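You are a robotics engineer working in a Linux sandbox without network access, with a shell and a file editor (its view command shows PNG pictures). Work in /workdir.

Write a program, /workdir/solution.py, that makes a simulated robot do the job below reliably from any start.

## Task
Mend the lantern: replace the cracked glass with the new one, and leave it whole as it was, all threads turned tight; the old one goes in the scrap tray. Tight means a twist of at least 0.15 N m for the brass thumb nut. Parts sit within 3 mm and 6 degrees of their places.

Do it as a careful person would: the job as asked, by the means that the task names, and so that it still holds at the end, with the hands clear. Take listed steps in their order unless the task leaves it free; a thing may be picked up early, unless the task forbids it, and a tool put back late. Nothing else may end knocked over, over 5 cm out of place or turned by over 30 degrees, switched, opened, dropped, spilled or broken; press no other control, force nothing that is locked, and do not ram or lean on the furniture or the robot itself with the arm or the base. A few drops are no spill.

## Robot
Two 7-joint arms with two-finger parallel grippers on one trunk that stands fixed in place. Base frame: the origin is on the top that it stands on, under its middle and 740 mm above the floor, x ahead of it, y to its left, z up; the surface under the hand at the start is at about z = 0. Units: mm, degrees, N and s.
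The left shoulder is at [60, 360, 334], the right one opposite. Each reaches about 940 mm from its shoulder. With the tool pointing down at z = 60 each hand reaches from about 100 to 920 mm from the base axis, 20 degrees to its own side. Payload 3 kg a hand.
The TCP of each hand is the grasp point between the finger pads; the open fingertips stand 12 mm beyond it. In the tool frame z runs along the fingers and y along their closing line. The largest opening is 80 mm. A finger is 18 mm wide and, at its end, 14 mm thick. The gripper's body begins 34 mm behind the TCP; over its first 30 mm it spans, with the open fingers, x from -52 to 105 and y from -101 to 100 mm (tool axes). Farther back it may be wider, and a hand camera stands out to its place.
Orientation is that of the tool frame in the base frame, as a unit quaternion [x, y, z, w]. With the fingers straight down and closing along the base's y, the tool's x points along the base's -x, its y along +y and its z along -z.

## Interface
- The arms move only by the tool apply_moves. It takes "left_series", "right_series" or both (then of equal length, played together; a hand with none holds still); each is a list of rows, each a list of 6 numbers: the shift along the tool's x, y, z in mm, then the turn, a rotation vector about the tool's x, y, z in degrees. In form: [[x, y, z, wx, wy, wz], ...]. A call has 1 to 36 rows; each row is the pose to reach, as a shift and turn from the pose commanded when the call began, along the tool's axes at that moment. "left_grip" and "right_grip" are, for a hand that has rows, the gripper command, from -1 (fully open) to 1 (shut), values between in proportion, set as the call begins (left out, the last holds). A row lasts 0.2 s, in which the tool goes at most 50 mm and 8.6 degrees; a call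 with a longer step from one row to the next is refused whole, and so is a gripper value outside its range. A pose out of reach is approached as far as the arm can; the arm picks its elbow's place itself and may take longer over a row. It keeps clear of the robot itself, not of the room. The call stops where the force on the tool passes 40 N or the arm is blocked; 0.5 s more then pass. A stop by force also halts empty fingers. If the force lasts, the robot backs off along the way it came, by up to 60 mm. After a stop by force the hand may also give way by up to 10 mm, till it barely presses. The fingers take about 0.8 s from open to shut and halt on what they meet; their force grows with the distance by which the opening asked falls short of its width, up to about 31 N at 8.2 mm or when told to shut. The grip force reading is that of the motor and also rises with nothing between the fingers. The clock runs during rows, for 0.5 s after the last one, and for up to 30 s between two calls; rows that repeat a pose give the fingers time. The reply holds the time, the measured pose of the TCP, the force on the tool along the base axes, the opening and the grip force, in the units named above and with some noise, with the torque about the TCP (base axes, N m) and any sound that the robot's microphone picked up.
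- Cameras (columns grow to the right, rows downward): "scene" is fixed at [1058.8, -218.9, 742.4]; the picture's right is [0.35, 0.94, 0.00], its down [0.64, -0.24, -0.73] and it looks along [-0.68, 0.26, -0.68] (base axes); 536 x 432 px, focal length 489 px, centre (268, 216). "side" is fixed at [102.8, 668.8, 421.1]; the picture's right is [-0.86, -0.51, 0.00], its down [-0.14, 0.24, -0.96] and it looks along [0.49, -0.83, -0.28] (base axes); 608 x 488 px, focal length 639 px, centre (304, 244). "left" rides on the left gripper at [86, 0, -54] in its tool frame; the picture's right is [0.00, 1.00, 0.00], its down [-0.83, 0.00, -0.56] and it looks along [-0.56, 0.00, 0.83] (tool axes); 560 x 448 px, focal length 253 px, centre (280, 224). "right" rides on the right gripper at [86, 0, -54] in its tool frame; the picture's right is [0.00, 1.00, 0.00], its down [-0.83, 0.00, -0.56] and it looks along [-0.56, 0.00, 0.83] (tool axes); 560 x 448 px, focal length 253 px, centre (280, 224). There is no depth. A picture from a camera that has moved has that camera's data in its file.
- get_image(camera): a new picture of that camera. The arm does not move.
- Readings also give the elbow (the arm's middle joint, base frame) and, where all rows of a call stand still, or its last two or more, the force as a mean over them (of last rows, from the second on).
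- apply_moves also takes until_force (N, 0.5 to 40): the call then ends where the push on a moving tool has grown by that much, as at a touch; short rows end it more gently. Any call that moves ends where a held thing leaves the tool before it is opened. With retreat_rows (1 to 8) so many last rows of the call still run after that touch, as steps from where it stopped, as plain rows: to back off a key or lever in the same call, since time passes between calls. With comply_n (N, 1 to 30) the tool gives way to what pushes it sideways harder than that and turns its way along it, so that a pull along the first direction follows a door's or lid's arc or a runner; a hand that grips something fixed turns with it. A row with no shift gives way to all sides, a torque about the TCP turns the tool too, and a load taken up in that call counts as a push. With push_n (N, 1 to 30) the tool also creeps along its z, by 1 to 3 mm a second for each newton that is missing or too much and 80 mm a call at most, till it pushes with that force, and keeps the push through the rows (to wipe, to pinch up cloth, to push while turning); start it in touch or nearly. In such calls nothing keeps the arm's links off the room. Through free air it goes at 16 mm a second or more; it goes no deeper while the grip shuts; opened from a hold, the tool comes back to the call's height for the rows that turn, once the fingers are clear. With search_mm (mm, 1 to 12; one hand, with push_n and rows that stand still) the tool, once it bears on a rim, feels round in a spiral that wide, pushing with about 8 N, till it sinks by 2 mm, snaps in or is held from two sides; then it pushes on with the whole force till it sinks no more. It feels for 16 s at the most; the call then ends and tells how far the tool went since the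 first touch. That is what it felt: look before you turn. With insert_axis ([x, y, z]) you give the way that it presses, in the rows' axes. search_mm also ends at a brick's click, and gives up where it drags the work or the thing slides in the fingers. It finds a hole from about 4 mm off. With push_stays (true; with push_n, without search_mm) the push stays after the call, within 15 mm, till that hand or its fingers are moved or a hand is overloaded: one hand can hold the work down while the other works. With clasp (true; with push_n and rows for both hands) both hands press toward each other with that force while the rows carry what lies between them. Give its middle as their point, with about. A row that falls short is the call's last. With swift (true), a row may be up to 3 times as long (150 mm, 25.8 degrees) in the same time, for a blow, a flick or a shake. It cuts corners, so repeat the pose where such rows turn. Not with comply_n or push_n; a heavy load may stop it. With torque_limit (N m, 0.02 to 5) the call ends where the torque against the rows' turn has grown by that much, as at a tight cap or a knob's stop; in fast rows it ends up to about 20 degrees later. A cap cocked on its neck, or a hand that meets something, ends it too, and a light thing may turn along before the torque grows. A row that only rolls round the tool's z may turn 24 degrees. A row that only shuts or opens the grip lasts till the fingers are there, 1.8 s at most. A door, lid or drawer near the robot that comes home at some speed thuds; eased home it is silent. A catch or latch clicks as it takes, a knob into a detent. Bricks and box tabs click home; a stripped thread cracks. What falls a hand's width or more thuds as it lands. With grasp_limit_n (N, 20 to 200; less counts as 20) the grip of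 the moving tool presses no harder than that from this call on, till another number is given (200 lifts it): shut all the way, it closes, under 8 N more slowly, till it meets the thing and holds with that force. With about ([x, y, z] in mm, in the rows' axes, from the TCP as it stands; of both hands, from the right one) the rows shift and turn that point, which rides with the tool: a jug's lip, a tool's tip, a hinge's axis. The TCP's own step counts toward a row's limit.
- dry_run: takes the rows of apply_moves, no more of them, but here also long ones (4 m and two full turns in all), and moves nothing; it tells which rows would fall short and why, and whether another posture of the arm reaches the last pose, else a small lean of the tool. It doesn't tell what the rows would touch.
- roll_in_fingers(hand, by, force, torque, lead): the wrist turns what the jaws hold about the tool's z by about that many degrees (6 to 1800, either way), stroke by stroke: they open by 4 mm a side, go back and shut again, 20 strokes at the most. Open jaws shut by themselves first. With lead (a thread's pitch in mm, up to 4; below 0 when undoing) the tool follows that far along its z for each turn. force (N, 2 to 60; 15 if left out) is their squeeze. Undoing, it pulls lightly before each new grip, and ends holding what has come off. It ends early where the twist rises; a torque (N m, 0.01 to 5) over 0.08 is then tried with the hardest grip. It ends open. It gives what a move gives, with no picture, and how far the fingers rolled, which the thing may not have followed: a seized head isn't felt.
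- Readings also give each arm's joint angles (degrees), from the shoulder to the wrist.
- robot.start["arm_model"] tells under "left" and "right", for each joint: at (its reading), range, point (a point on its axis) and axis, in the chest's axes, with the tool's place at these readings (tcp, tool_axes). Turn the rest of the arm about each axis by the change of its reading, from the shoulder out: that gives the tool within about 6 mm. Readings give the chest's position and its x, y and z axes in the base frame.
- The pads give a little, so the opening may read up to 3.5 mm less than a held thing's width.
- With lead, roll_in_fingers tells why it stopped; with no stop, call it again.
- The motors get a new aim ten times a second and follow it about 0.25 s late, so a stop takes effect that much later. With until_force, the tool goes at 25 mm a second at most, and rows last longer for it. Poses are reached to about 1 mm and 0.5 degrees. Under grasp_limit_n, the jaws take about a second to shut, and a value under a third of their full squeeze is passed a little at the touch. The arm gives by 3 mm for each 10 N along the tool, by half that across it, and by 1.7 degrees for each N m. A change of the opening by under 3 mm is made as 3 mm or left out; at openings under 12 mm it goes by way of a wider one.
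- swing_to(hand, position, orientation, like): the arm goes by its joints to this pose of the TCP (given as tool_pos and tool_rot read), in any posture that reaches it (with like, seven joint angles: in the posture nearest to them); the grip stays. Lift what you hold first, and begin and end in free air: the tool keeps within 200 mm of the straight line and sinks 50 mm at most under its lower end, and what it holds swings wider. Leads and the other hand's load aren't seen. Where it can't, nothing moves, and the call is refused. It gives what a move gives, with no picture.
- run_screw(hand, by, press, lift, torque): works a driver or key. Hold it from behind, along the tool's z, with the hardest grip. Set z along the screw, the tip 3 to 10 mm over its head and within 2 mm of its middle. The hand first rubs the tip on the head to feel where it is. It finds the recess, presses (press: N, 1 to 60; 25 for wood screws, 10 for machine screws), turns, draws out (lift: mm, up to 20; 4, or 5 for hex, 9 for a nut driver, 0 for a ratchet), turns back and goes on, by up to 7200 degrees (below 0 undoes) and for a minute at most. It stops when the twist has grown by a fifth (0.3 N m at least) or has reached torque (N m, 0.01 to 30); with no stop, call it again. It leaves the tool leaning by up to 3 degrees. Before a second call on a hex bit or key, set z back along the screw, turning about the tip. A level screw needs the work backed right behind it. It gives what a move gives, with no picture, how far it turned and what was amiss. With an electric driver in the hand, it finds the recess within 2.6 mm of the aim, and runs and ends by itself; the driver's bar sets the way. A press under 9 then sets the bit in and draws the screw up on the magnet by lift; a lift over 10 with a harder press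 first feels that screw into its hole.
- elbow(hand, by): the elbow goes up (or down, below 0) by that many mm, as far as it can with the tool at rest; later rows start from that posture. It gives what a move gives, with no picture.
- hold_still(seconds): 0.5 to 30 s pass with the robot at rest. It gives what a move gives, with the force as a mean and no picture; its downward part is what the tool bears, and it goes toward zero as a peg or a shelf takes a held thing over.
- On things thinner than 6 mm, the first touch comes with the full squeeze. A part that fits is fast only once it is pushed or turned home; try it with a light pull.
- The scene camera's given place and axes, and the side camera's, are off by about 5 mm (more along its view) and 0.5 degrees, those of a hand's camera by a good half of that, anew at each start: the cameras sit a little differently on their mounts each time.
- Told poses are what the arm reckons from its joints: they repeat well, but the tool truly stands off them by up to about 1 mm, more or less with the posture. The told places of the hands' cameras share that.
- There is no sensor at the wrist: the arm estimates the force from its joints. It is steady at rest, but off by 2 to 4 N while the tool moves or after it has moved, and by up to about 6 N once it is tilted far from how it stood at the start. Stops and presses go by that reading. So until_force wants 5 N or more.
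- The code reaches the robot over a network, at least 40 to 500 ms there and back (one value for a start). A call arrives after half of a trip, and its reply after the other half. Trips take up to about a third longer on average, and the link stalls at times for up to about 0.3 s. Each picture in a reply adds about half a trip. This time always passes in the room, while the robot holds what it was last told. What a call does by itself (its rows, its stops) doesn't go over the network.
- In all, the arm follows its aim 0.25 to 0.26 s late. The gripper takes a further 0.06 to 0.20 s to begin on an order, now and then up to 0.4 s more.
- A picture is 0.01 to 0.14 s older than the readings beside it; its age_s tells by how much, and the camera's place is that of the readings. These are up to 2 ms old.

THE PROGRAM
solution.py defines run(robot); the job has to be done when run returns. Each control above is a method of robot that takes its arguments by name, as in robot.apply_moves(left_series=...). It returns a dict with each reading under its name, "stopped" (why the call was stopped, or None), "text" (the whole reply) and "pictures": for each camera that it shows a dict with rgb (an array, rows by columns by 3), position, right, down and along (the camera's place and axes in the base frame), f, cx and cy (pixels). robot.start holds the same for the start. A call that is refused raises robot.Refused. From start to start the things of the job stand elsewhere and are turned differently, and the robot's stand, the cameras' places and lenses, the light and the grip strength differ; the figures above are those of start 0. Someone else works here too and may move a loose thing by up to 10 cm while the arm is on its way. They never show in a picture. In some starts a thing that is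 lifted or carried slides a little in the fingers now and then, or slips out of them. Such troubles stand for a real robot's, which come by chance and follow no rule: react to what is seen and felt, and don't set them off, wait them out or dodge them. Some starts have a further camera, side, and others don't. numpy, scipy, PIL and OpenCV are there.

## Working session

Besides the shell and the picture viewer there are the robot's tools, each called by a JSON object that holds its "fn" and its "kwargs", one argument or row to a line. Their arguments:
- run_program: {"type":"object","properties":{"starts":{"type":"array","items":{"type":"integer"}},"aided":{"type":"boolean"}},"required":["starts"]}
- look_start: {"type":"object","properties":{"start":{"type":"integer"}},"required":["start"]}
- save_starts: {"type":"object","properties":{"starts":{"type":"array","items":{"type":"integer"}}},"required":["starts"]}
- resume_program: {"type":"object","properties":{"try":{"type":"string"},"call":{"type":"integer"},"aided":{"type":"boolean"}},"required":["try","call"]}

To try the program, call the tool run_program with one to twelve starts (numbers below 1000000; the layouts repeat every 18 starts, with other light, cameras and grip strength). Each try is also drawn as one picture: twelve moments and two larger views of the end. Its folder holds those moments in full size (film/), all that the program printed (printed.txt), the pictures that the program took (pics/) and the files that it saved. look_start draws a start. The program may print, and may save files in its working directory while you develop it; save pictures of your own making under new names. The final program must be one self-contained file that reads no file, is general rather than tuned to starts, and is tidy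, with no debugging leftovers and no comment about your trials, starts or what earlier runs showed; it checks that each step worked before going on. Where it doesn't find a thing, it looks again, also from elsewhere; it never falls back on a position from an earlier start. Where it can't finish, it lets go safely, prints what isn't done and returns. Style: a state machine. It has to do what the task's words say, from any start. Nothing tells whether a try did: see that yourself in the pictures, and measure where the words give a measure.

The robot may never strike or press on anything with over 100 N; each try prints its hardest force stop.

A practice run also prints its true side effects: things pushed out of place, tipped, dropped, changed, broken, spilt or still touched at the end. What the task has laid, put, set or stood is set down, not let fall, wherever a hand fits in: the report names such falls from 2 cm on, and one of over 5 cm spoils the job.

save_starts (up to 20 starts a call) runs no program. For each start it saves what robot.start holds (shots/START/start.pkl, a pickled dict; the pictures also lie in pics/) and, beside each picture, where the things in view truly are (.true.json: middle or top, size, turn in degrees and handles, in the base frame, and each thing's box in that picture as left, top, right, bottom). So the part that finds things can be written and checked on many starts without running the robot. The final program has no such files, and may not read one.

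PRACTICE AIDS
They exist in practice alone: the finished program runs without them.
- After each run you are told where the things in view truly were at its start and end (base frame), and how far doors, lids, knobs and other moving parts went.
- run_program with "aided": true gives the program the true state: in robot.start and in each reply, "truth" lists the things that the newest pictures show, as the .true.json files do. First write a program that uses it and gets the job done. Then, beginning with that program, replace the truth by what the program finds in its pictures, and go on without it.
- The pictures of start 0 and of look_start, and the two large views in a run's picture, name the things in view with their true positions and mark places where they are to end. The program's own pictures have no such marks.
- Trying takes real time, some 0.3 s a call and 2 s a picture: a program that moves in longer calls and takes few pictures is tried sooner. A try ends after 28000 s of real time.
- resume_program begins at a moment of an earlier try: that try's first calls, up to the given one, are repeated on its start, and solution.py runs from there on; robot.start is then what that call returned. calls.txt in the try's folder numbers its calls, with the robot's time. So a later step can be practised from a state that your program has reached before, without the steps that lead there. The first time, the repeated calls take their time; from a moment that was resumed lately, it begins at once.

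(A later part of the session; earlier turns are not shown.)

```bash
cd /workdir; ls; ls dev; wc -l dev/p*.py
```

```text
dev
pics
runs
shots
solution.py
start0
v
ba.py
build.py
cov.py
cov2.py
cov3.py
cov4.py
cov5.py
e1.py
e10.py
e2.py
e3.py
e4.py
e5.py
e6.py
e7.py
e8.py
e9.py
e9lib.py
ed.py
f.sh
faces.py
geo.py
lg.py
lint.py
mont.py
mp.py
nn.py
nuthist.py
p0_head.py
p1_view.py
p2_find.py
p3_arm.py
p4_place.py
p5_job.py
p9_dev.py
sh.py
slips.py
sn.py
spots.py
t1.py
t2.py
t3.py
t4.py
t5.py
t6.py
vw.py
x1.py
x10.py
x2.py
x3.py
x4.py
x5.py
x6.py
x7.py
x8.py
x9.py
xlib.py
   130 dev/p0_head.py
   310 dev/p1_view.py
   262 dev/p2_find.py
   327 dev/p3_arm.py
   462 dev/p4_place.py
   785 dev/p5_job.py
   126 dev/p9_dev.py
  2402 total
```

```bash
cd /workdir; cat dev/p5_job.py
```

```text
# ---------------------------------------------------------------------------------- the job

class State(Enum):
    """The states of the job; each value names the method that does the state's work."""
    SURVEY = "survey"
    LOOK_AGAIN = "look_again"
    SEARCH = "search"
    UNSCREW = "unscrew"
    PICK_UP = "pick_up"
    PUT_ASIDE = "put_aside"
    SCRAP = "scrap"
    SEAT_GLASS = "seat_glass"
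    SEAT_ROOF = "seat_roof"
    SET_NUT = "set_nut"
    TIGHTEN = "tighten"
    MAKE_ROOM = "make_room"
    PUT_BACK = "put_back"
    INSPECT = "inspect"
    DONE = "done"


class Job(Workplace):
    """The state machine.  Each state checks its own work; the next follows from where the parts are.

    setbacks tells how often in a row the present step has failed: each new try goes a little differently.
    While the lantern stands slid aside, home is its own place, and room_for the nut that is to be fetched.
    """
    MAX_TROUBLES, MAX_VISITS = {State.SEARCH: 4, State.INSPECT: 3}, 20
    HAND_ROOM = 205.0  # how far from its middle the lantern may be in the hand's way
    STROKE, STROKE_OPENING, LAST_TURN = 35, 32.0, 13.0
    UNDOING_TWIST, SEATING_TWIST = 0.4, 0.25  # N m
    TIGHT_ONCE, TIGHT_TWICE = 0.26, 0.17  # N m: a single reading of the twist must leave room for the joints' friction
    STROKE_HEIGHT = 151.5  # any lower, and the back of the hand rubs on the chimney's ring
    LEANS = ((0, 0), (-12, 0), (-22, 0), (20, 0), (35, 0), (-32, 0),  # of the hand, and how far off the part's middle it grips
             (0, 4.5), (-12, 4.5), (-22, 4.5), (12, -4.5), (24, -4.5), (38, -4.5), (0, 6.5), (0, -6.5))
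    TO_FLIP = ((-24, 0),)  # from this lean, the hand can turn a nut far enough to stand it on its side
    ON_ITS_SIDE = ((180, 0), (0, 20), (180, -20), (0, 36), (180, 10), (0, 0))  # the hand's yaw from the nut's axis, and its lean

    def __init__(self, robot):
        super().__init__(robot)
        self.surveyed = self.in_doubt = self.inspected = False
        self.troubles, self.visits, self.setbacks = Counter(), Counter(), 0
        self.first_yaw = self.home = self.room_for = None

    def next_state(self):
        """The state that is due, and the part that it works on."""
        if not self.surveyed:
            return State.SURVEY, None
        due = self.part_due()
        for arm in self.arms:
            part = arm.load
            if part and (self.in_doubt or self.room_for):
                return State.PUT_ASIDE, part
            if part is self.old and arm.serves(self.tray.place) and part.held.tilt > 150:
                return State.SCRAP, part
            if part and part is due and self.goes_in(part) and arm is self.main and not part.askew:
                return {self.new: State.SEAT_GLASS, self.roof: State.SEAT_ROOF}.get(part, State.SET_NUT), part
            if part:
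                return State.PUT_ASIDE, part
        if self.in_doubt:
            return State.LOOK_AGAIN, None
        for nut in filter(self.hemmed_in, self.nuts):
            return State.MAKE_ROOM, nut
        if self.room_for:
            return self.next_while_aside(self.room_for)
        for where, state in ((Where.LOST, State.SEARCH), (Where.ASTRAY, State.PICK_UP)):
            for part in self.parts:
                if part.where is where and not self.can_wait(part):
                    return state, part
        if due is None and self.out_of_place():
            return State.PUT_BACK, None
        if due is None:
            return (State.DONE if self.inspected else State.INSPECT), None
        if due in self.nuts and due.where is Where.LANTERN:
            return (State.TIGHTEN if self.goes_in(due) else State.UNSCREW), due
        return State.PICK_UP, due

    def next_while_aside(self, nut):
        """The lantern stands aside only till the nut has been fetched, or has been tried for in vain."""
        if nut.where is Where.LOST and not self.troubles[State.SEARCH, nut]:
            return State.SEARCH, nut
        if self.lies_by(nut, self.home) and self.troubles[State.PICK_UP, nut] < 4:
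            return State.PICK_UP, nut
        return State.PUT_BACK, None

    def goes_in(self, part):
        """Whether a part's way is into the lantern, and not out of it."""
        return part is self.new or (part is not self.old and self.new.where is Where.LANTERN)

    def can_wait(self, part):
        """Whether a nut has not been found or got at, and taking away the roof or a glass may yet uncover it."""
        if part not in self.nuts or self.goes_in(self.roof):
            return False
        taken_out = sum(other.where is not Where.LANTERN for other in (self.roof, self.old))
        if part.where is Where.LOST:
            return self.troubles[State.SEARCH, part] > taken_out
        return part.pose.place[2] < COLLAR_TOP / 2 and self.troubles[State.PICK_UP, part] // 2 > taken_out

    def lies_by(self, nut, place):
        """Whether a nut lies on the table so near a place that the lantern there may be in the hand's way."""
        return (nut.where in (Where.TABLE, Where.ASTRAY) and nut.middle(nut.pose)[2] < FOOT_H
                and length(nut.middle(nut.pose) - place) < self.HAND_ROOM)

    def hemmed_in(self, nut):
        """Whether the hand has not got at a nut, and sliding the lantern aside may help."""
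        return (self.troubles[State.PICK_UP, nut] >= 2 and self.visits[State.MAKE_ROOM, nut] < 3
                and self.roof.where is Where.LANTERN and self.lies_by(nut, self.lantern.place))

    def out_of_place(self):
        """Whether the lantern has been slid aside, or has turned far along with the nuts."""
        slid = self.home is not None and length(self.lantern.place - self.home) > 15.0
        return slid or abs(wrap(self.lantern.yaw - self.first_yaw)) > 22.0

    def parts_left(self):
        """The parts that are not yet where they belong."""
        return ([self.old] * (self.old.where is not Where.TRAY)
                + [part for part in (self.new, self.roof) if part.where is not Where.LANTERN]
                + [nut for nut in self.nuts if not nut.tight])

    def part_due(self):
        in_the_way = [part for part in self.nuts + [self.roof] if part.where is Where.LANTERN and not self.goes_in(part)]
        return next(iter(in_the_way + self.parts_left()), None)

    def run(self):
        step = self.next_state()
        while step[0] is not State.DONE:
            self.setbacks = self.troubles[step]
            if self.setbacks >= self.MAX_TROUBLES.get(step[0], 8) or self.visits[step] >= self.MAX_VISITS:
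                return self.give_up()
            self.visits[step] += 1
            try:
                getattr(self, step[0].value)(step[1])
                self.troubles[step] = 0
            except Trouble as trouble:
                print(f"{step[0].name}: {trouble}")
                self.troubles[step] += 1
                self.in_doubt = self.in_doubt or isinstance(trouble, OutOfSight)
                self.recover()
            step = self.next_state()
        print("The lantern is mended, and the cracked glass is in the tray.")

    def holder(self, part):
        return next(arm for arm in self.arms if arm.load is part)

    # ------------------------------------------------------------------ looking the job over

    def survey(self, _):
        """Finds the lantern, the tray, the new glass and the free table; each new try looks from elsewhere."""
        fixed = [self.view(name) for name in self.fixed]
        pose, score = find_lantern(fixed + [self.view(arm.side) for arm in self.arms])
        centre = pose.place if score > 0.35 else WORK_CENTRE
        self.main = self.arms_for(centre)[0]
        arm, other = self.main, self.other(self.main)
        other.aside = 50 * other.outward
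        self.park(other, other.parkings(centre)[-1])
        views = self.overview(arm, centre + 30 * self.setbacks * heading(130.0 * self.setbacks))
        pose, score = find_lantern(views) if views else (None, 0.0)
        if score < 0.35:
            raise Trouble("the lantern is not in sight")
        for one_camera in [views] + [[view] for view in fixed]:
            learn_wood(one_camera, pose.place)
        yaw = find_rod_line(views, pose.place)  # the first nut is the one that the other arm leaves less room for
        self.lantern = Pose.upright(pose.place, yaw + 180.0 * (heading(yaw) @ (other.shoulder - pose.place) < 0))
        self.table = TableMap(views + fixed, pose.place, [arm.shoulder, other.shoulder])
        leaflet, score = find_leaflet(views + fixed, pose, self.table)
        self.leaflet = leaflet if score > 0.2 else None
        self.lantern = self.calibrate(arm, self.lantern_shape(from_afar=True), self.lantern, STANDING_TURNED, 240.0, views)
        if not self.lantern:
            raise Trouble("the lantern could not be measured")
        if not self.find_tray(views + fixed, pose.place, 450.0):
            raise Trouble("the tray is not in sight")
        self.new.pose = self.find_standing(self.new, views, pose.place, 450.0)
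        self.new.where = Where.TABLE if self.new.pose else Where.LOST
        self.look_for_room(arm)
        self.surveyed, self.first_yaw = True, self.lantern.yaw

    def look_for_room(self, arm):
        """While little bare table is known, looks at the stretch in the arm's range of which least has been seen."""
        for _ in range(2):
            if len(self.free_spots(self.roof, [arm], self.blocks())) < 12:
                places = [arm.out_at(450.0, direction, 0.0) for direction in np.arange(-60.0, 61.0, 15.0)]
                patches = [grid(place, 120.0, 20.0) for place in places]
                unseen = [np.sum((self.table.edge_distance(patch) > 0) & ~self.table.bare(patch)
                                 & (lift_needed(level_discs(patch, 0.0), self.blocks(), 0.0) < 0)) for patch in patches]
                self.table.add(self.overview(arm, places[int(np.argmax(unseen))]))

    def look_again(self, _):
        """Looks for the lantern and the tray from higher up, and from another side each time."""
        visit = self.visits[State.LOOK_AGAIN, None]
        views = self.overview(self.main, self.lantern.place + 50 * (visit > 1) * heading(130.0 * visit))
        if not views or not self.refit_lantern(views, 250.0):
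            raise Trouble("the lantern is not in sight")
        if self.old.where is not Where.TRAY and not self.find_tray(views + [self.view("scene")], self.tray.place, 250.0):
            raise Trouble("the tray is not in sight")
        self.in_doubt = False

    def search(self, part):
        """Looks for a part in its seat and where it was last, and then farther round."""
        last = part.pose.place if part.pose else self.lantern.place
        if length((last - self.lantern(part.seat))[:2]) < 40 and part.pose:
            pose = self.examine(self.main, part, self.seat_of(part))
            if pose:
                return self.note(part, pose)
        ruled_out = []
        round_about = last + 260 * heading(np.arange(0.0, 360.0, 72.0) + 25 * self.setbacks)
        for place in [last] + list(round_about[self.table.edge_distance(round_about) > 0]):
            for guess, _ in self.guesses(part, self.overview(self.arms_for(place)[0], place), place, 280.0, False, ruled_out):
                pose = self.examine(self.arms_for(guess.place)[0], part, guess)
                if pose:
                    return self.note(part, pose)
                ruled_out.append(part.middle(guess))
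        raise Trouble(f"the {part.name} is not in sight")

    # ------------------------------------------------------------------ picking up

    def between_rods(self, arm):
        """Yaws at which the fingers go down beside the glass and clear of the rods."""
        yaws = [self.lantern.yaw + end + swing for swing in (22, -22, 10, -10, 0) for end in (0, 180)]
        return sorted(yaws, key=lambda yaw: abs(arm.roll(Pose.downward(self.lantern.place, yaw)) + 45) > 140)

    def grasps(self, arm, part):
        """Poses of the hand in which it can take a part, in groups: the best group first."""
        pose = self.pose_of(part)
        axis, place = pose.axes[:, 2], pose(part.grip * UP)
        if part in self.nuts:
            return self.nut_grasps(arm, part, pose)
        if part.where is Where.LANTERN and part is not self.roof:
            return [[Pose.downward(place, yaw) for yaw in self.between_rods(arm)]]
        groups = []
        if 8 < pose.tilt < 100:
            ends = [pose] + [part.flipped(pose)] * (pose.tilt > 70 and part is not self.roof)
            groups += [[Pose.downward(end(part.grip * UP), bearing(end.axes[:, 2]) + 90 - 90 * side, side * portion * end.tilt)
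                        for end in ends for side in (1, -1)] for portion in (0.5, 0.3, 0.7, 0.15, 0.9)]
        elif part is self.roof and pose.tilt < 100:
            across_holes = [Pose.downward(place, pose.yaw + side) for side in (90, -90)]
            groups += [sorted(across_holes, key=lambda hand: abs(arm.roll(hand) + 45))]
        if pose.tilt < 25 and part.where is not Where.LANTERN:
            groups += self.leaning(Pose.tipped(place, axis), self.yaws_at(arm, place), self.LEANS)
        if pose.tilt > 50 and part is self.roof:
            slope = unit(UP - axis[2] * axis)
            rim = [part.middle(pose) + (ROOF_R - 12) * unit(slope + aside * np.cross(axis, slope)) for aside in (0.0, -0.4, 0.4)]
            groups += [[Pose(at, np.c_[np.cross(slope, side * axis), side * axis, -slope]) for at in rim for side in (1, -1)]]
        return groups

    def nut_grasps(self, arm, nut, pose):
        """A flat nut can be taken from any side; a tilted one across its level diameter, or else by its faces or edges."""
        frame = Pose(nut.middle(pose) + (nut.grip - NUT_H / 2) * UP)
        if not 20 < pose.tilt < 160:
            return self.leaning(frame, self.yaws_at(arm, frame.place), self.TO_FLIP * (pose.tilt > 90) + self.LEANS)
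        toward = bearing(pose.axes[:, 2])
        groups = [[Pose.downward(frame.place, toward + end, lean)] for end, lean in self.ON_ITS_SIDE]
        for swing in (0, 12, 90, 76, 26, 60, 43) if 65 < pose.tilt < 115 else range(0, 91, 15):
            yaws = toward + np.unique(np.array([swing, 180 - swing, 180 + swing, -swing]) % 360)
            groups += self.leaning(frame, yaws, self.LEANS)
        return groups

    @staticmethod
    def leaning(frame, yaws, leans):
        """For each lean, the poses at some yaws of a hand that points down a frame's z."""
        return [[frame * Pose.downward(np.zeros(3), yaw, lean) * Pose((off, 0, 0)) for yaw in yaws] for lean, off in leans]

    def go_for(self, arm, part):
        """Takes the open hand before a part; gives the pose at which it will grip, in the part's frame.

        After a trouble, other grasps come first.
        """
        blocks, walls = self.blocks([part, "lantern"] if part.where is Where.LANTERN else [part]), tray_blocks(self.tray)
        for opening, slim in ((part.opening, False), (part.width + 11, False), (part.width + 11, True)):
< truncated lines 271-485 >
...         if self.can_fetch(arms, part, place, blocks, slim):
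                facing = self.holding_at(arm, place, 0.0).shifted(-place)
                poses = [Pose.upright(place, yaw) * facing for yaw in self.yaws_at(arm, place)]
                poses = [pose for pose in poses if self.has_room(arm, part, pose, blocks, slim)][:9:4]
                choices += [[pose.raised(25.0), pose, pose.backed(80)] for pose in poses]
            if len(choices) > 20:
                break
        self.set_down(arm, at_height((self.go(arm, choices)[1] * part.held).place, 0), Where.TABLE)

    def scrap(self, part):
        arm = self.holder(part)
        for _ in range(3):
            place = at_height(self.tray.place, TRAY_FLOOR)
            poses = [self.holding_at(arm, place, yaw) for yaw in self.yaws_at(arm, place)]
            self.go(arm, self.clear_choices(arm, poses, arm.WIDE, TRAY_H + 15, self.blocks()))
            if not self.find_tray([self.view(arm.side)], place, 130.0):
                raise OutOfSight("the tray is not where it was")
            if length(self.tray.place[:2] - place[:2]) < 15:
                return self.set_down(arm, at_height(self.tray.place, TRAY_FLOOR), Where.TRAY)
        raise Trouble("the tray does not stay put")

    # ------------------------------------------------------------------ fitting parts into the lantern

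    def check_load(self, arm, view):
        self.measure_load(arm, view)
        if arm.load.askew:
            raise Trouble(f"the {arm.load.name} has slid in the fingers")

    def seat(self, arm, yaw, over, tolerance):
        """Lowers the load onto its seat from a height over it; where it catches on a rim, feels for the way in."""
        part = arm.load
        place = self.lantern(part.seat)
        arm.settle(self.holding_at(arm, place + over * UP, yaw))
        if self.lower(arm, place[2]) > tolerance:
            arm.play([arm.aim] * 2, push_n=6.0, search_mm=3.5)
        self.measure_load(arm, self.view(arm.side))
        carried = arm.pose * part.held
        if abs(self.underside(arm) - place[2]) > tolerance or length(carried.place - place) > 5.0 or carried.tilt > 5.0:
            part.askew = True
            arm.feel(place[2] + over - self.underside(arm), 4.0, 12.0)
            raise Trouble(f"the {part.name} does not go into its place")
        self.let_go(arm, Where.LANTERN)

    def seat_glass(self, part):
        arm, over = self.main, CANDLE_TOP + 18 - FOOT_H
        poses = [self.holding_at(arm, self.lantern(part.seat), yaw) for yaw in self.between_rods(arm)]
        yaw = self.go(arm, [[pose.raised(over), pose.raised(-spare)] for spare in (10, 0) for pose in poses])[0].yaw
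        view = self.view(arm.side)
        self.check_load(arm, view)
        if self.measure_lantern(view) > 6.0:
            raise Trouble("the lantern has moved")
        self.seat(arm, yaw, over, 3.0)

    def seat_roof(self, part):
        arm, over = self.main, ROD_TOP + 8 - COLLAR_TOP
        poses = [self.seat_of(part).turned(end * UP) * part.held.inverse() for end in (0, 180)]
        pose = self.go(arm, [[pose.raised(over + 15), pose] for pose in poses])[0]
        end = 180.0 * (abs(wrap((pose * part.held).yaw - self.lantern.yaw)) > 90)
        collar = ROD_OFFSET * abs(heading(pose.yaw) @ heading(self.lantern.yaw))
        if self.try_go(arm, [[pose.shifted((ahead - collar) * heading(pose.yaw) + 10 * UP)] for ahead in (84, 72)]):
            if self.measure_lantern(self.view(arm.side)) > 6.0:
                raise Trouble("the lantern has moved")
            self.go(arm, [[pose]])
        self.check_load(arm, self.view(arm.side))
        self.seat(arm, (self.seat_of(part).turned(end * UP) * part.held.inverse()).yaw, over, 2.5)

    # ------------------------------------------------------------------ the nuts

    def over_rod(self, nut, yaw, rise=0.0):
        return Pose.downward(at_height(self.lantern(nut.seat), self.STROKE_HEIGHT + rise), yaw)

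    def go_over_rod(self, nut, opening=None):
        """Takes the hand high over a nut's rod, and gives the least and greatest yaw that it can roll to lower down.

        The camera stays on the outside: so the hand's body passes beside the chimney's ring.  The hand comes and
        goes at the least yaw.  After a trouble, it asks for room to spare.
        """
        arm, middle = self.main, float(bearing(self.lantern.place - self.lantern(nut.seat)))
        yaws = [yaw for yaw in middle + np.arange(-self.STROKE, self.STROKE + 1, 5) if arm.spans(self.over_rod(nut, yaw))]
        ranges = [(low, high) for low in yaws[::2] for high in yaws[::-2] if high - low >= 25]
        ranges.sort(key=lambda ends: ends[0] - ends[1])
        choices, spare = [], 4.0 * (self.setbacks % 3)
        for low, high in ranges:
            sweep = np.linspace(low - spare, high + spare, 5)
            stops = [(low, 60.0), (low, 44.0)] + [(yaw, 28.0) for yaw in sweep] + [(yaw, 0.0) for yaw in sweep[::-1]]
            choices.append([self.over_rod(nut, *stop) for stop in stops])
        return ranges[choices.index(self.go(arm, choices, opening))]

    def roll_and_view(self, yaw):
        arm = self.main
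        arm.play(arm.rolled(yaw) + arm.rolled(yaw)[-1:])
        return self.view(arm.side)

    def centre_on(self, nut, yaw):
        """Measures a nut on its rod while the open hand rolls to a yaw."""
        first = self.view(self.main.side)
        if abs(self.turn_about(nut, first)) > 8.0:
            raise Trouble("the lantern has turned")
        result = fit([first, self.roll_and_view(yaw)], NUT, self.pose_of(nut), UPRIGHT, 6.0)
        if not result.good:
            raise Trouble("the nut is not on its rod")
        nut.seat[2] = np.clip(result.pose.place[2], NUT_SEAT, THREAD_TOP)
        shift = at_height(result.pose.place - self.lantern(nut.seat), 0)
        self.lantern = self.lantern.shifted(shift)
        if length(shift) > 5.0:
            raise Trouble("the lantern has moved")

    def reach_round(self, nut, tighten):
        """Brings the open fingers down round a nut; gives the yaws at which strokes begin and end."""
        arm = self.main
        low, high = self.go_over_rod(nut, self.STROKE_OPENING + 6)
        if self.measure_lantern(self.view(arm.side)) > 5.0:
            low, high = self.go_over_rod(nut)
        begin, end = (high, low) if tighten else (low, high)
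        arm.settle(self.over_rod(nut, low, 25.0))
        self.centre_on(nut, high)
        arm.settle(self.over_rod(nut, begin, 14.0))
        if arm.feel(-14.0, 3.0, 7.0):
            raise Trouble("the hand met something on its way down to the nut")
        return begin, end

    def pinch(self, nut, poses=()):
        """Shuts the fingers on a nut, and goes on through the poses."""
        arm = self.main
        arm.play([arm.aim] + list(poses), 0.0)
        if not nut.fits(arm.opening):
            raise Trouble("the fingers missed the nut")

    def roll_back(self, begin):
        arm = self.main
        arm.play([arm.aim] + arm.rolled(begin), self.STROKE_OPENING)

    def regrip(self, nut, begin):
        """Opens, rolls back, and centres the hand on the nut again."""
        arm = self.main
        arm.grip(self.STROKE_OPENING)
        self.centre_on(nut, begin)
        arm.settle(self.over_rod(nut, begin))

    def comes_off(self):
        """Pulls lightly at the nut in the fingers: they rise only with a nut that is free."""
        arm, start = self.main, self.main.aim
        height = arm.pose.place[2]
        arm.move(start.raised(2.5))
        if arm.pose.place[2] - height > 1.4:
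            return True
        arm.move(start)
        return False

    def loosen(self, nut, begin, end):
        """The first strokes, made slowly: quick ones would take the whole lantern along.  A hard spot gets a short push."""
        arm, undone = self.main, 0.0
        for _ in range(8):
            self.pinch(nut)
            if arm.play(arm.rolled(end, 3.5), torque_limit=self.UNDOING_TWIST):
                arm.play(arm.rolled(arm.aim.yaw + min(wrap(end - arm.aim.yaw), 14.0), 3.5))
            else:
                undone += end - begin
            along = self.turn_about(nut, self.view(arm.side))
            if along > 6.0:
                arm.play(arm.rolled(arm.aim.yaw - along, 3.5))
                self.turn_about(nut, self.view(arm.side))
                raise Trouble("the lantern turns along with the nut")
            self.roll_back(begin)
            if undone > 60.0:
                return
        raise Trouble("the nut does not loosen")

    def unscrew(self, nut):
        arm = self.main
        begin, end = self.reach_round(nut, tighten=False)
        if nut.seat[2] > THREAD_TOP - 2.0:  # one that has fallen back on may bind, till it has been turned in a little
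            self.roll_back(end)
            self.pinch(nut, arm.rolled(begin, 8.0))
        self.loosen(nut, begin, end)
        for _ in range(16):
            self.pinch(nut, arm.rolled(end))
            for _ in range(int(270 / abs(end - begin))):
                self.roll_back(begin)
                self.pinch(nut, arm.rolled(end))
            grip = arm.pose
            if nut.seat[2] > THREAD_TOP - 2.0 and self.comes_off():
                return self.take(arm, nut, self.seat_of(nut).shifted(arm.pose.place - grip.place))
            self.regrip(nut, begin)
        raise Trouble("the nut does not come off")

    def set_nut(self, nut):
        arm = self.main
        nut.seat[2] = THREAD_TOP
        low, high = self.go_over_rod(nut)
        if self.measure_lantern(self.view(arm.side)) > 5.0:
            low, high = self.go_over_rod(nut)
        arm.settle(self.holding_at(arm, at_height(self.lantern(nut.seat), ROD_TOP + 20), low))
        views = [self.roll_and_view(high), self.roll_and_view(low)]
        self.check_load(arm, views[1])
        tip = fit(views, ROD_TIP, Pose.upright(at_height(self.lantern(nut.seat), 0)), STANDING, 4.0)
        if not tip.good:
            raise Trouble("the rod's tip is not to be seen")
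        self.lantern = self.lantern.shifted(at_height(tip.pose.place - self.lantern(nut.seat), 0))
        self.seat(arm, low, ROD_TOP + 3 - THREAD_TOP, 2.0)

    def screw_in(self, nut, end):
        """One stroke inward.  Where the twist rises, gives the nut a last turn, lets go, and tells the twist it bore.

        The hand backs off a little after a stop, which eases the nut: so the last turn is made without a limit.
        """
        arm = self.main
        self.pinch(nut)
        if not arm.play(arm.rolled(end, 8.0), torque_limit=self.SEATING_TWIST):
            return None
        if wrap(arm.aim.yaw - end) < self.LAST_TURN:
            return 0.0
        arm.play(arm.rolled(arm.aim.yaw - self.LAST_TURN, 2.5))
        twist = arm.reading("wrist_torque")[2]
        arm.grip(self.STROKE_OPENING)
        return twist - arm.reading("wrist_torque")[2]

    def tighten(self, nut):
        arm = self.main
        begin, end = self.reach_round(nut, tighten=True)
        twists = [0.0]
        for _ in range(int(1500 / abs(end - begin))):
            twist = self.screw_in(nut, end)
            for _ in range(int(270 / abs(end - begin)) if nut.seat[2] > NUT_SEAT + 1.5 else 0):
                if twist is None:
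                    self.roll_back(begin)
                    twist = self.screw_in(nut, end)
            twists.append(twist or 0.0)
            firm = twists[-1] >= self.TIGHT_ONCE or min(twists[-2:]) >= self.TIGHT_TWICE
            if not firm or nut.seat[2] >= NUT_SEAT + 1.0:
                self.regrip(nut, begin)
            if firm and nut.seat[2] < NUT_SEAT + 1.0:
                nut.seat[2], nut.tight = NUT_SEAT, True
                print(f"A nut is tight: it bore {twists[-1]:.2f} N m.")
                self.turn_about(nut, self.view(arm.side))
                for yaw, rise in ((arm.aim.yaw, 25.0), (end, 25.0), (end, 60.0)):
                    arm.move(self.over_rod(nut, yaw, rise), 12.0)
                return
        raise Trouble("the nut does not get tight")

    # ------------------------------------------------------------------ ending

    def inspect(self, _):
        """Takes the hand up and away, and sees that the lantern is whole."""
        views = self.overview(self.main, self.lantern.place)
        if not views or not self.refit_lantern(views, 130.0):
            raise Trouble("the lantern does not look whole")
        self.inspected = True

    def ways_out(self, arm):
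        """Poses to which a hand can withdraw: straight up or back, or else aslant toward more room, coming upright."""
        goal = (arm.aim.raised if arm.load else arm.aim.backed)(float(np.clip(self.lift_for(arm, arm.aim), 10.0, 150.0)))
        aslant = [pose.shifted(by * heading(direction)) for by in (40, 80) for direction in range(0, 360, 45)
                  for pose in (Pose.downward(goal.place, goal.yaw), goal)]
        aslant = sorted(filter(arm.spans, aslant), key=lambda pose: self.lift_for(arm, pose))
        cornered = self.setbacks > 1 and aslant and self.lift_for(arm, aslant[0]) < 0
        return aslant[:1] * bool(cornered) + [goal] + aslant + [arm.aim.raised(10.0)]

    def recover(self):
        """Takes stock after a trouble, and lifts the hands out of it."""
        for part in self.parts:
            if part.where is Where.ASTRAY:
                part.lose(part.middle(part.pose))
        for arm in self.arms:
            if arm.parked:
                continue
            try:
                arm.aim = arm.pose
                if not arm.load and arm.opening < 70:
                    arm.grip(arm.opening + 10)
                for goal in self.ways_out(arm):
                    way = line(arm.aim, goal, 30.0)
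                    if arm.reaches(way) == len(way):
                        arm.feel_to(goal, 5.0, 15.0)
                        break
            except Trouble as trouble:
                print(f"RECOVER: {trouble}")

    def give_up(self):
        """Sets down what the hands hold, on a free spot or else where they are, and tells what is not done."""
        for arm in self.arms:
            try:
                if arm.load:
                    self.put_aside(arm.load)
            except Trouble:
                self.recover()
            try:
                if arm.load:
                    self.lower(arm, 0.0)
                    self.let_go(arm, Where.ASTRAY)
                if not arm.parked:
                    arm.feel(100.0, 5.0, 15.0)
            except Trouble as trouble:
                print(f"GIVE UP: {trouble}")
        left = [f"the {part.name} is not {'tight' if part in self.nuts else 'in its place'}" for part in self.parts_left()]
        left += ["the lantern is not back in its place"] * bool(self.surveyed and self.out_of_place())
        print("Not done: " + ("; ".join(left) or "the last look at the lantern") + ".")


def run(robot):
    Job(robot).run()
```

```bash
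cd /workdir; sed -n 268,490p dev/p5_job.py
```

```text
        """
        blocks, walls = self.blocks([part, "lantern"] if part.where is Where.LANTERN else [part]), tray_blocks(self.tray)
        for opening, slim in ((part.opening, False), (part.width + 11, False), (part.width + 11, True)):
            choices = []
            for group in self.grasps(arm, part):
                tips = [lowered(pose, fingers(opening)) for pose in group]
                lifts = [np.clip(max(lift_needed(tip, blocks, 4.0), 2.5 - tip[:, 2].min()), 0, 5) for tip in tips]
                poses = [pose.raised(lift) for pose, lift in zip(group, lifts)]
                poses = [pose for pose in poses if off_table(pose, opening) and not straddles(pose, opening, walls)]
                choices += self.clear_choices(arm, poses, opening, 75.0, blocks, slim)[:8]
                if len(choices) > 8:
                    break
            if len(choices) > 2 * (opening == part.opening):
                break
        first = 3 * self.setbacks % max(len(choices), 1)
        return self.pose_of(part).inverse() * self.go(arm, choices[first:] + choices[:first], opening)[1]

    def close_on(self, arm, part):
        """Goes to a part, sees that it is still there, and shuts the fingers on it."""
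        standing = part.where is not Where.ASTRAY
        for _ in range(3):
            grasp = self.go_for(arm, part)
            if not standing or self.measure(arm, part) < 6.0:
                break
        else:
            raise Trouble(f"the {part.name} does not stay put")
        pose = self.pose_of(part) * grasp
        arm.settle(pose.backed(length(arm.aim.place - pose.place)))
        if arm.feel_to(pose, 5.0, 7.0):
            arm.move(pose.backed(75.0), 10.0)
            raise Trouble(f"the hand met something on its way to the {part.name}")
        if standing and self.measure(arm, part) > 4.0:
            raise Trouble(f"the {part.name} has moved")
        arm.settle(self.pose_of(part) * grasp)
        arm.grip(0.0)

    def pick_up(self, part):
        goal = self.tray if part is self.old else self.lantern
        arms = self.arms_for(self.pose_of(part).place, goal.place)
        change = self.setbacks % 3 == 2 and arms[1].serves(self.pose_of(part).place)
        arm = self.main if part.where is Where.LANTERN else arms[int(change)]
        if not arm.camera.calibrated and part.where is Where.TABLE:
            self.calibrate(arm, part.shape, part.pose, (2, 2, 0, 0, 0, 0), part.height + 110)
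        self.close_on(arm, part)
        self.take(arm, part, self.pose_of(part))

    def out_from_under(self, arm, part):
        """The nearest pose back along the fingers at which nothing hangs over the hand."""
        poses, blocks = [arm.aim.backed(by) for by in range(0, 200, 10)], self.blocks([part])
        return next((pose for pose in poses if lift_needed(arm.discs(pose, arm.opening), blocks, 0.0) < 0), arm.aim)

    def take(self, arm, part, pose):
        """Lifts a part that lies between the shut fingers at a pose, till it is clear of what is round it."""
        tool, was = arm.pose, part.where
        facing = tool.axes[:, 1] @ pose.axes[:, 2]
        by_faces = abs(facing) > 0.8 if part is self.roof else abs(facing) > 0.2 and arm.opening < NUT_H + 4
        part.span = part.body.height if by_faces else part.width
        if not part.fits(arm.opening):
            raise Trouble(f"the fingers missed the {part.name}")
        if part is not self.roof and arm.opening > part.span + 2.2:
            raise Trouble(f"the fingers hold more than the {part.name}")
        if part in self.nuts and by_faces:
            pose = Pose.tipped(part.middle(pose), np.sign(facing) * tool.axes[:, 1]).backed(NUT_H / 2)
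        elif part is not self.roof:
            axis = pose.axes[:, 2] * (1 if part in self.nuts else -np.sign(pose.axes[:, 2] @ tool.axes[:, 2]))
            across = tool.axes[:, 1] - (tool.axes[:, 1] @ axis) * axis
            pose = Pose(part.middle(pose), np.c_[np.cross(unit(across), axis), unit(across), axis]).backed(part.height / 2)
        out = self.out_from_under(arm, part) if was is not Where.LANTERN else arm.aim
        part.held, part.where, part.askew, arm.load = tool.inverse() * pose, Where.HAND, was is Where.ASTRAY, part
        rise = max(lift_needed(lowered(out * part.held, part.discs), self.blocks(), 0.0) + 11.0, 16.0)
        if arm.play(line(arm.aim, out, 5.0) + line(out, out.raised(rise), 5.0), until_force=12.0):
            arm.feel_to(tool, 3.0, 6.0)
            self.let_go(arm, was)
            raise Trouble(f"the {part.name} sticks")
        self.measure_load(arm, self.view(arm.side))

    # ------------------------------------------------------------------ sliding the lantern

    def can_slide(self, goal, way):
        """Whether the lantern can slide to a pose, while the hand that holds it goes through some poses."""
        arm, blocks = self.main, self.blocks(["lantern"])
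        places, stops = np.linspace(self.lantern.place, goal.place, 7)[2:], way[::-4][::-1]
        return (self.table.edge_distance(places)[-1] > FOOT_R + 15
                and (lift_needed(level_discs(places, FOOT_R), blocks, 1.0) < 0).all()
                and all(arm.spans(pose) and lift_needed(arm.discs(pose, arm.WIDE), blocks, 8.0) < 0 for pose in stops)
                and arm.reaches(stops) == len(stops))

    def slide_lantern(self, goals):
        """Holds the lantern by its chimney, and slides it to the first of some poses that it can get to.

        Once it is screwed together, the hand bears some of its weight.  If it has tipped a little, it is eased back.
        """
        arm = self.main
        self.close_on(arm, self.roof)
        if not self.roof.fits(arm.opening):
            raise Trouble("the fingers missed the chimney")
        start, ease = arm.aim, 3.5 * all(nut.tight for nut in self.nuts)
        for goal in goals:
            end = goal * self.lantern.inverse() * start
            way = line(start.raised(ease), end.raised(ease), 4.0, 2.0)
            if self.can_slide(goal, way):
                break
        else:
            raise Trouble("the lantern has no free way")
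        if not arm.play([start.raised(ease)] + way + [end] * 2, until_force=20.0):
            arm.move(end.shifted(np.clip(2.2 * (arm.pose.place[2] - end.place[2]), 0, 10) * unit(start.place - end.place)))
        moved = arm.pose * start.inverse() * self.lantern
        self.lantern = Pose.upright(at_height(moved.place, 0), moved.yaw)
        arm.grip(self.roof.opening)
        arm.move(arm.aim.backed(ROOF_H + 20), 12.0)
        self.measure_lantern(self.view(arm.side))
        if length(self.lantern.place - goal.place) > 15.0 or abs(wrap(self.lantern.yaw - goal.yaw)) > 15.0:
            raise Trouble("the lantern does not slide")

    def make_room(self, nut):
        """Slides the lantern away from a nut, by as little as gives the hand its room."""
        here, middle = self.lantern.place, nut.middle(nut.pose)
        self.home, self.room_for = here if self.home is None else self.home, nut
        gap = length(here - middle)
        places = [place for place in grid(here, 120.0, 12.0) if length(place - here) < 125 and length(place - middle) > gap + 20]
        places.sort(key=lambda place: length(place - here) / 4 - min(length(place - middle), max(180.0, gap + 40)))
        self.slide_lantern([Pose.upright(place, self.lantern.yaw) for place in places])
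        self.troubles[State.PICK_UP, nut] = 0
        nut.lose(middle)

    def put_back(self, _):
        """Slides the lantern back to how it stood.  If that does not work now, the rest of the job comes first."""
        if self.setbacks >= 2:
            self.room_for = None
        if self.out_of_place():
            self.slide_lantern([Pose.upright(self.lantern.place if self.home is None else self.home, self.first_yaw)])
        self.home = self.room_for = None

    # ------------------------------------------------------------------ setting down

    def let_go(self, arm, where):
        """Opens the hand and draws it clear of the part."""
        part, arm.load = arm.load, None
        pose, opening = arm.pose * part.held, min(part.opening, part.span + 20)
        part.pose = Pose.upright(at_height(pose.place, TRAY_FLOOR * (where is Where.TRAY)), pose.yaw)
        part.where, part.span = where, part.width
        arm.grip(opening)
        arm.move(arm.aim.backed(part.height - part.grip + 60), 12.0)

    @staticmethod
    def holding_at(arm, place, yaw):
        """The pose of a hand with the given yaw in which its load stands at a place.

        The load is as nearly upright as the hand can hold it without touching the table.
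        """
        part = arm.load
        righting = (180.0 - part.held.tilt) * unit(np.cross(part.held.axes[:, 2], -UP))
        for portion in np.linspace(1, 0, 91):
            pose = Pose.downward(np.zeros(3), yaw).turned(portion * righting)
            carried = pose * part.held
            pose = pose.shifted(place - at_height(carried.place, lowered(carried, part.discs)[:, 2].min()))
            if off_table(pose, part.span + 20):
                break
        return pose

    @staticmethod
    def underside(arm):
        """The height of the load's lowest point."""
        carried = arm.pose * arm.load.held
        sag = max(np.sin(np.radians(carried.tilt)) - 0.026, 0.0)
        return (carried(arm.load.discs[:, :3])[:, 2] - sag * arm.load.discs[:, 3]).min()

    def lower(self, arm, z, slack=5.0):
        """Lowers the load till it bears on something, and gives how far over the height z that is."""
        gap = self.underside(arm) - z
        touched = gap > slack + 4 and arm.feel(slack + 3 - gap, 1.5 if arm.load.askew else 3.0, 7.0)
        if not touched and not arm.feel(z - slack - self.underside(arm), 1.2, 6.0):
            return -slack
        return self.underside(arm) - z

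    def set_down(self, arm, place, where):
        """Stands the load at the place that it hangs over, lets go, and sees that it stands."""
        part = arm.load
        self.measure_load(arm, self.view(arm.side))
        arm.move(self.holding_at(arm, place, arm.aim.yaw).raised(max(self.underside(arm) - place[2], 15.0)))
        if not -7.0 < self.lower(arm, place[2], 7.0) < 4.0:
            self.measure_load(arm, self.view(arm.side))
            if self.lower(arm, place[2], 18.0) <= -18.0:
                raise Trouble(f"there is nothing to stand the {part.name} on")
        tipping = part in self.nuts and (arm.pose * part.held).tilt > 20
        self.let_go(arm, where)
        if tipping:
            part.lose(place)
        else:
            self.measure(arm, part)

    @staticmethod
    def has_room(arm, part, pose, blocks, slim):
        """Whether a hand can open round a part at a pose, and draw back from it."""
        discs = np.concatenate([arm.discs(stop, part.opening, slim=slim) for stop in (pose, pose.backed(80))])
        return arm.spans(pose) and arm.spans(pose.backed(80), 15.0) and lift_needed(discs, blocks, 10 if slim else 20) < 0

    def can_fetch(self, arms, part, place, blocks, slim):
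        """Whether each of some arms could pick a part up from a place in several ways."""
        poses = [Pose.downward(place + part.grip * UP, yaw) for yaw in range(0, 360, 12)]
        return all(sum(self.has_room(arm, part, pose, blocks, slim) for pose in poses) > 2 for arm in arms)

    def kept_free(self, arms, blocks):
        """Blocks on what must stay free: a spot for the roof till that is off, and the lantern's own place."""
        spots = self.free_spots(self.roof, arms, blocks) if self.roof.where is Where.LANTERN else []
        for_roof = islice((spot for spot in spots if self.can_fetch(arms, self.roof, spot, blocks, False)), 1)
        for_lantern = [] if self.home is None else [post(self.home, self.HAND_ROOM - 15, 5.0)]
        return [post(spot, ROOF_R + 10, 5.0) for spot in for_roof] + for_lantern

    def put_aside(self, part):
        """Stands the load on a free spot: one that the other arm can work at too, if that has to take it on."""
        arm = self.holder(part)
        arms = self.arms if arm is not self.main or (part is self.old and not arm.serves(self.tray.place)) else [arm]
        blocks = self.blocks() + [post(self.tray.place, 55.0, TRAY_FLOOR + GLASS_H)]
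        spots = self.free_spots(part, arms, blocks + self.kept_free(arms, blocks))
        first, choices = self.setbacks % max(len(spots), 1), []
        for slim, place in product((False, True), spots[first:] + spots[:first]):
            if self.can_fetch(arms, part, place, blocks, slim):
                facing = self.holding_at(arm, place, 0.0).shifted(-place)
                poses = [Pose.upright(place, yaw) * facing for yaw in self.yaws_at(arm, place)]
                poses = [pose for pose in poses if self.has_room(arm, part, pose, blocks, slim)][:9:4]
                choices += [[pose.raised(25.0), pose, pose.backed(80)] for pose in poses]
            if len(choices) > 20:
```

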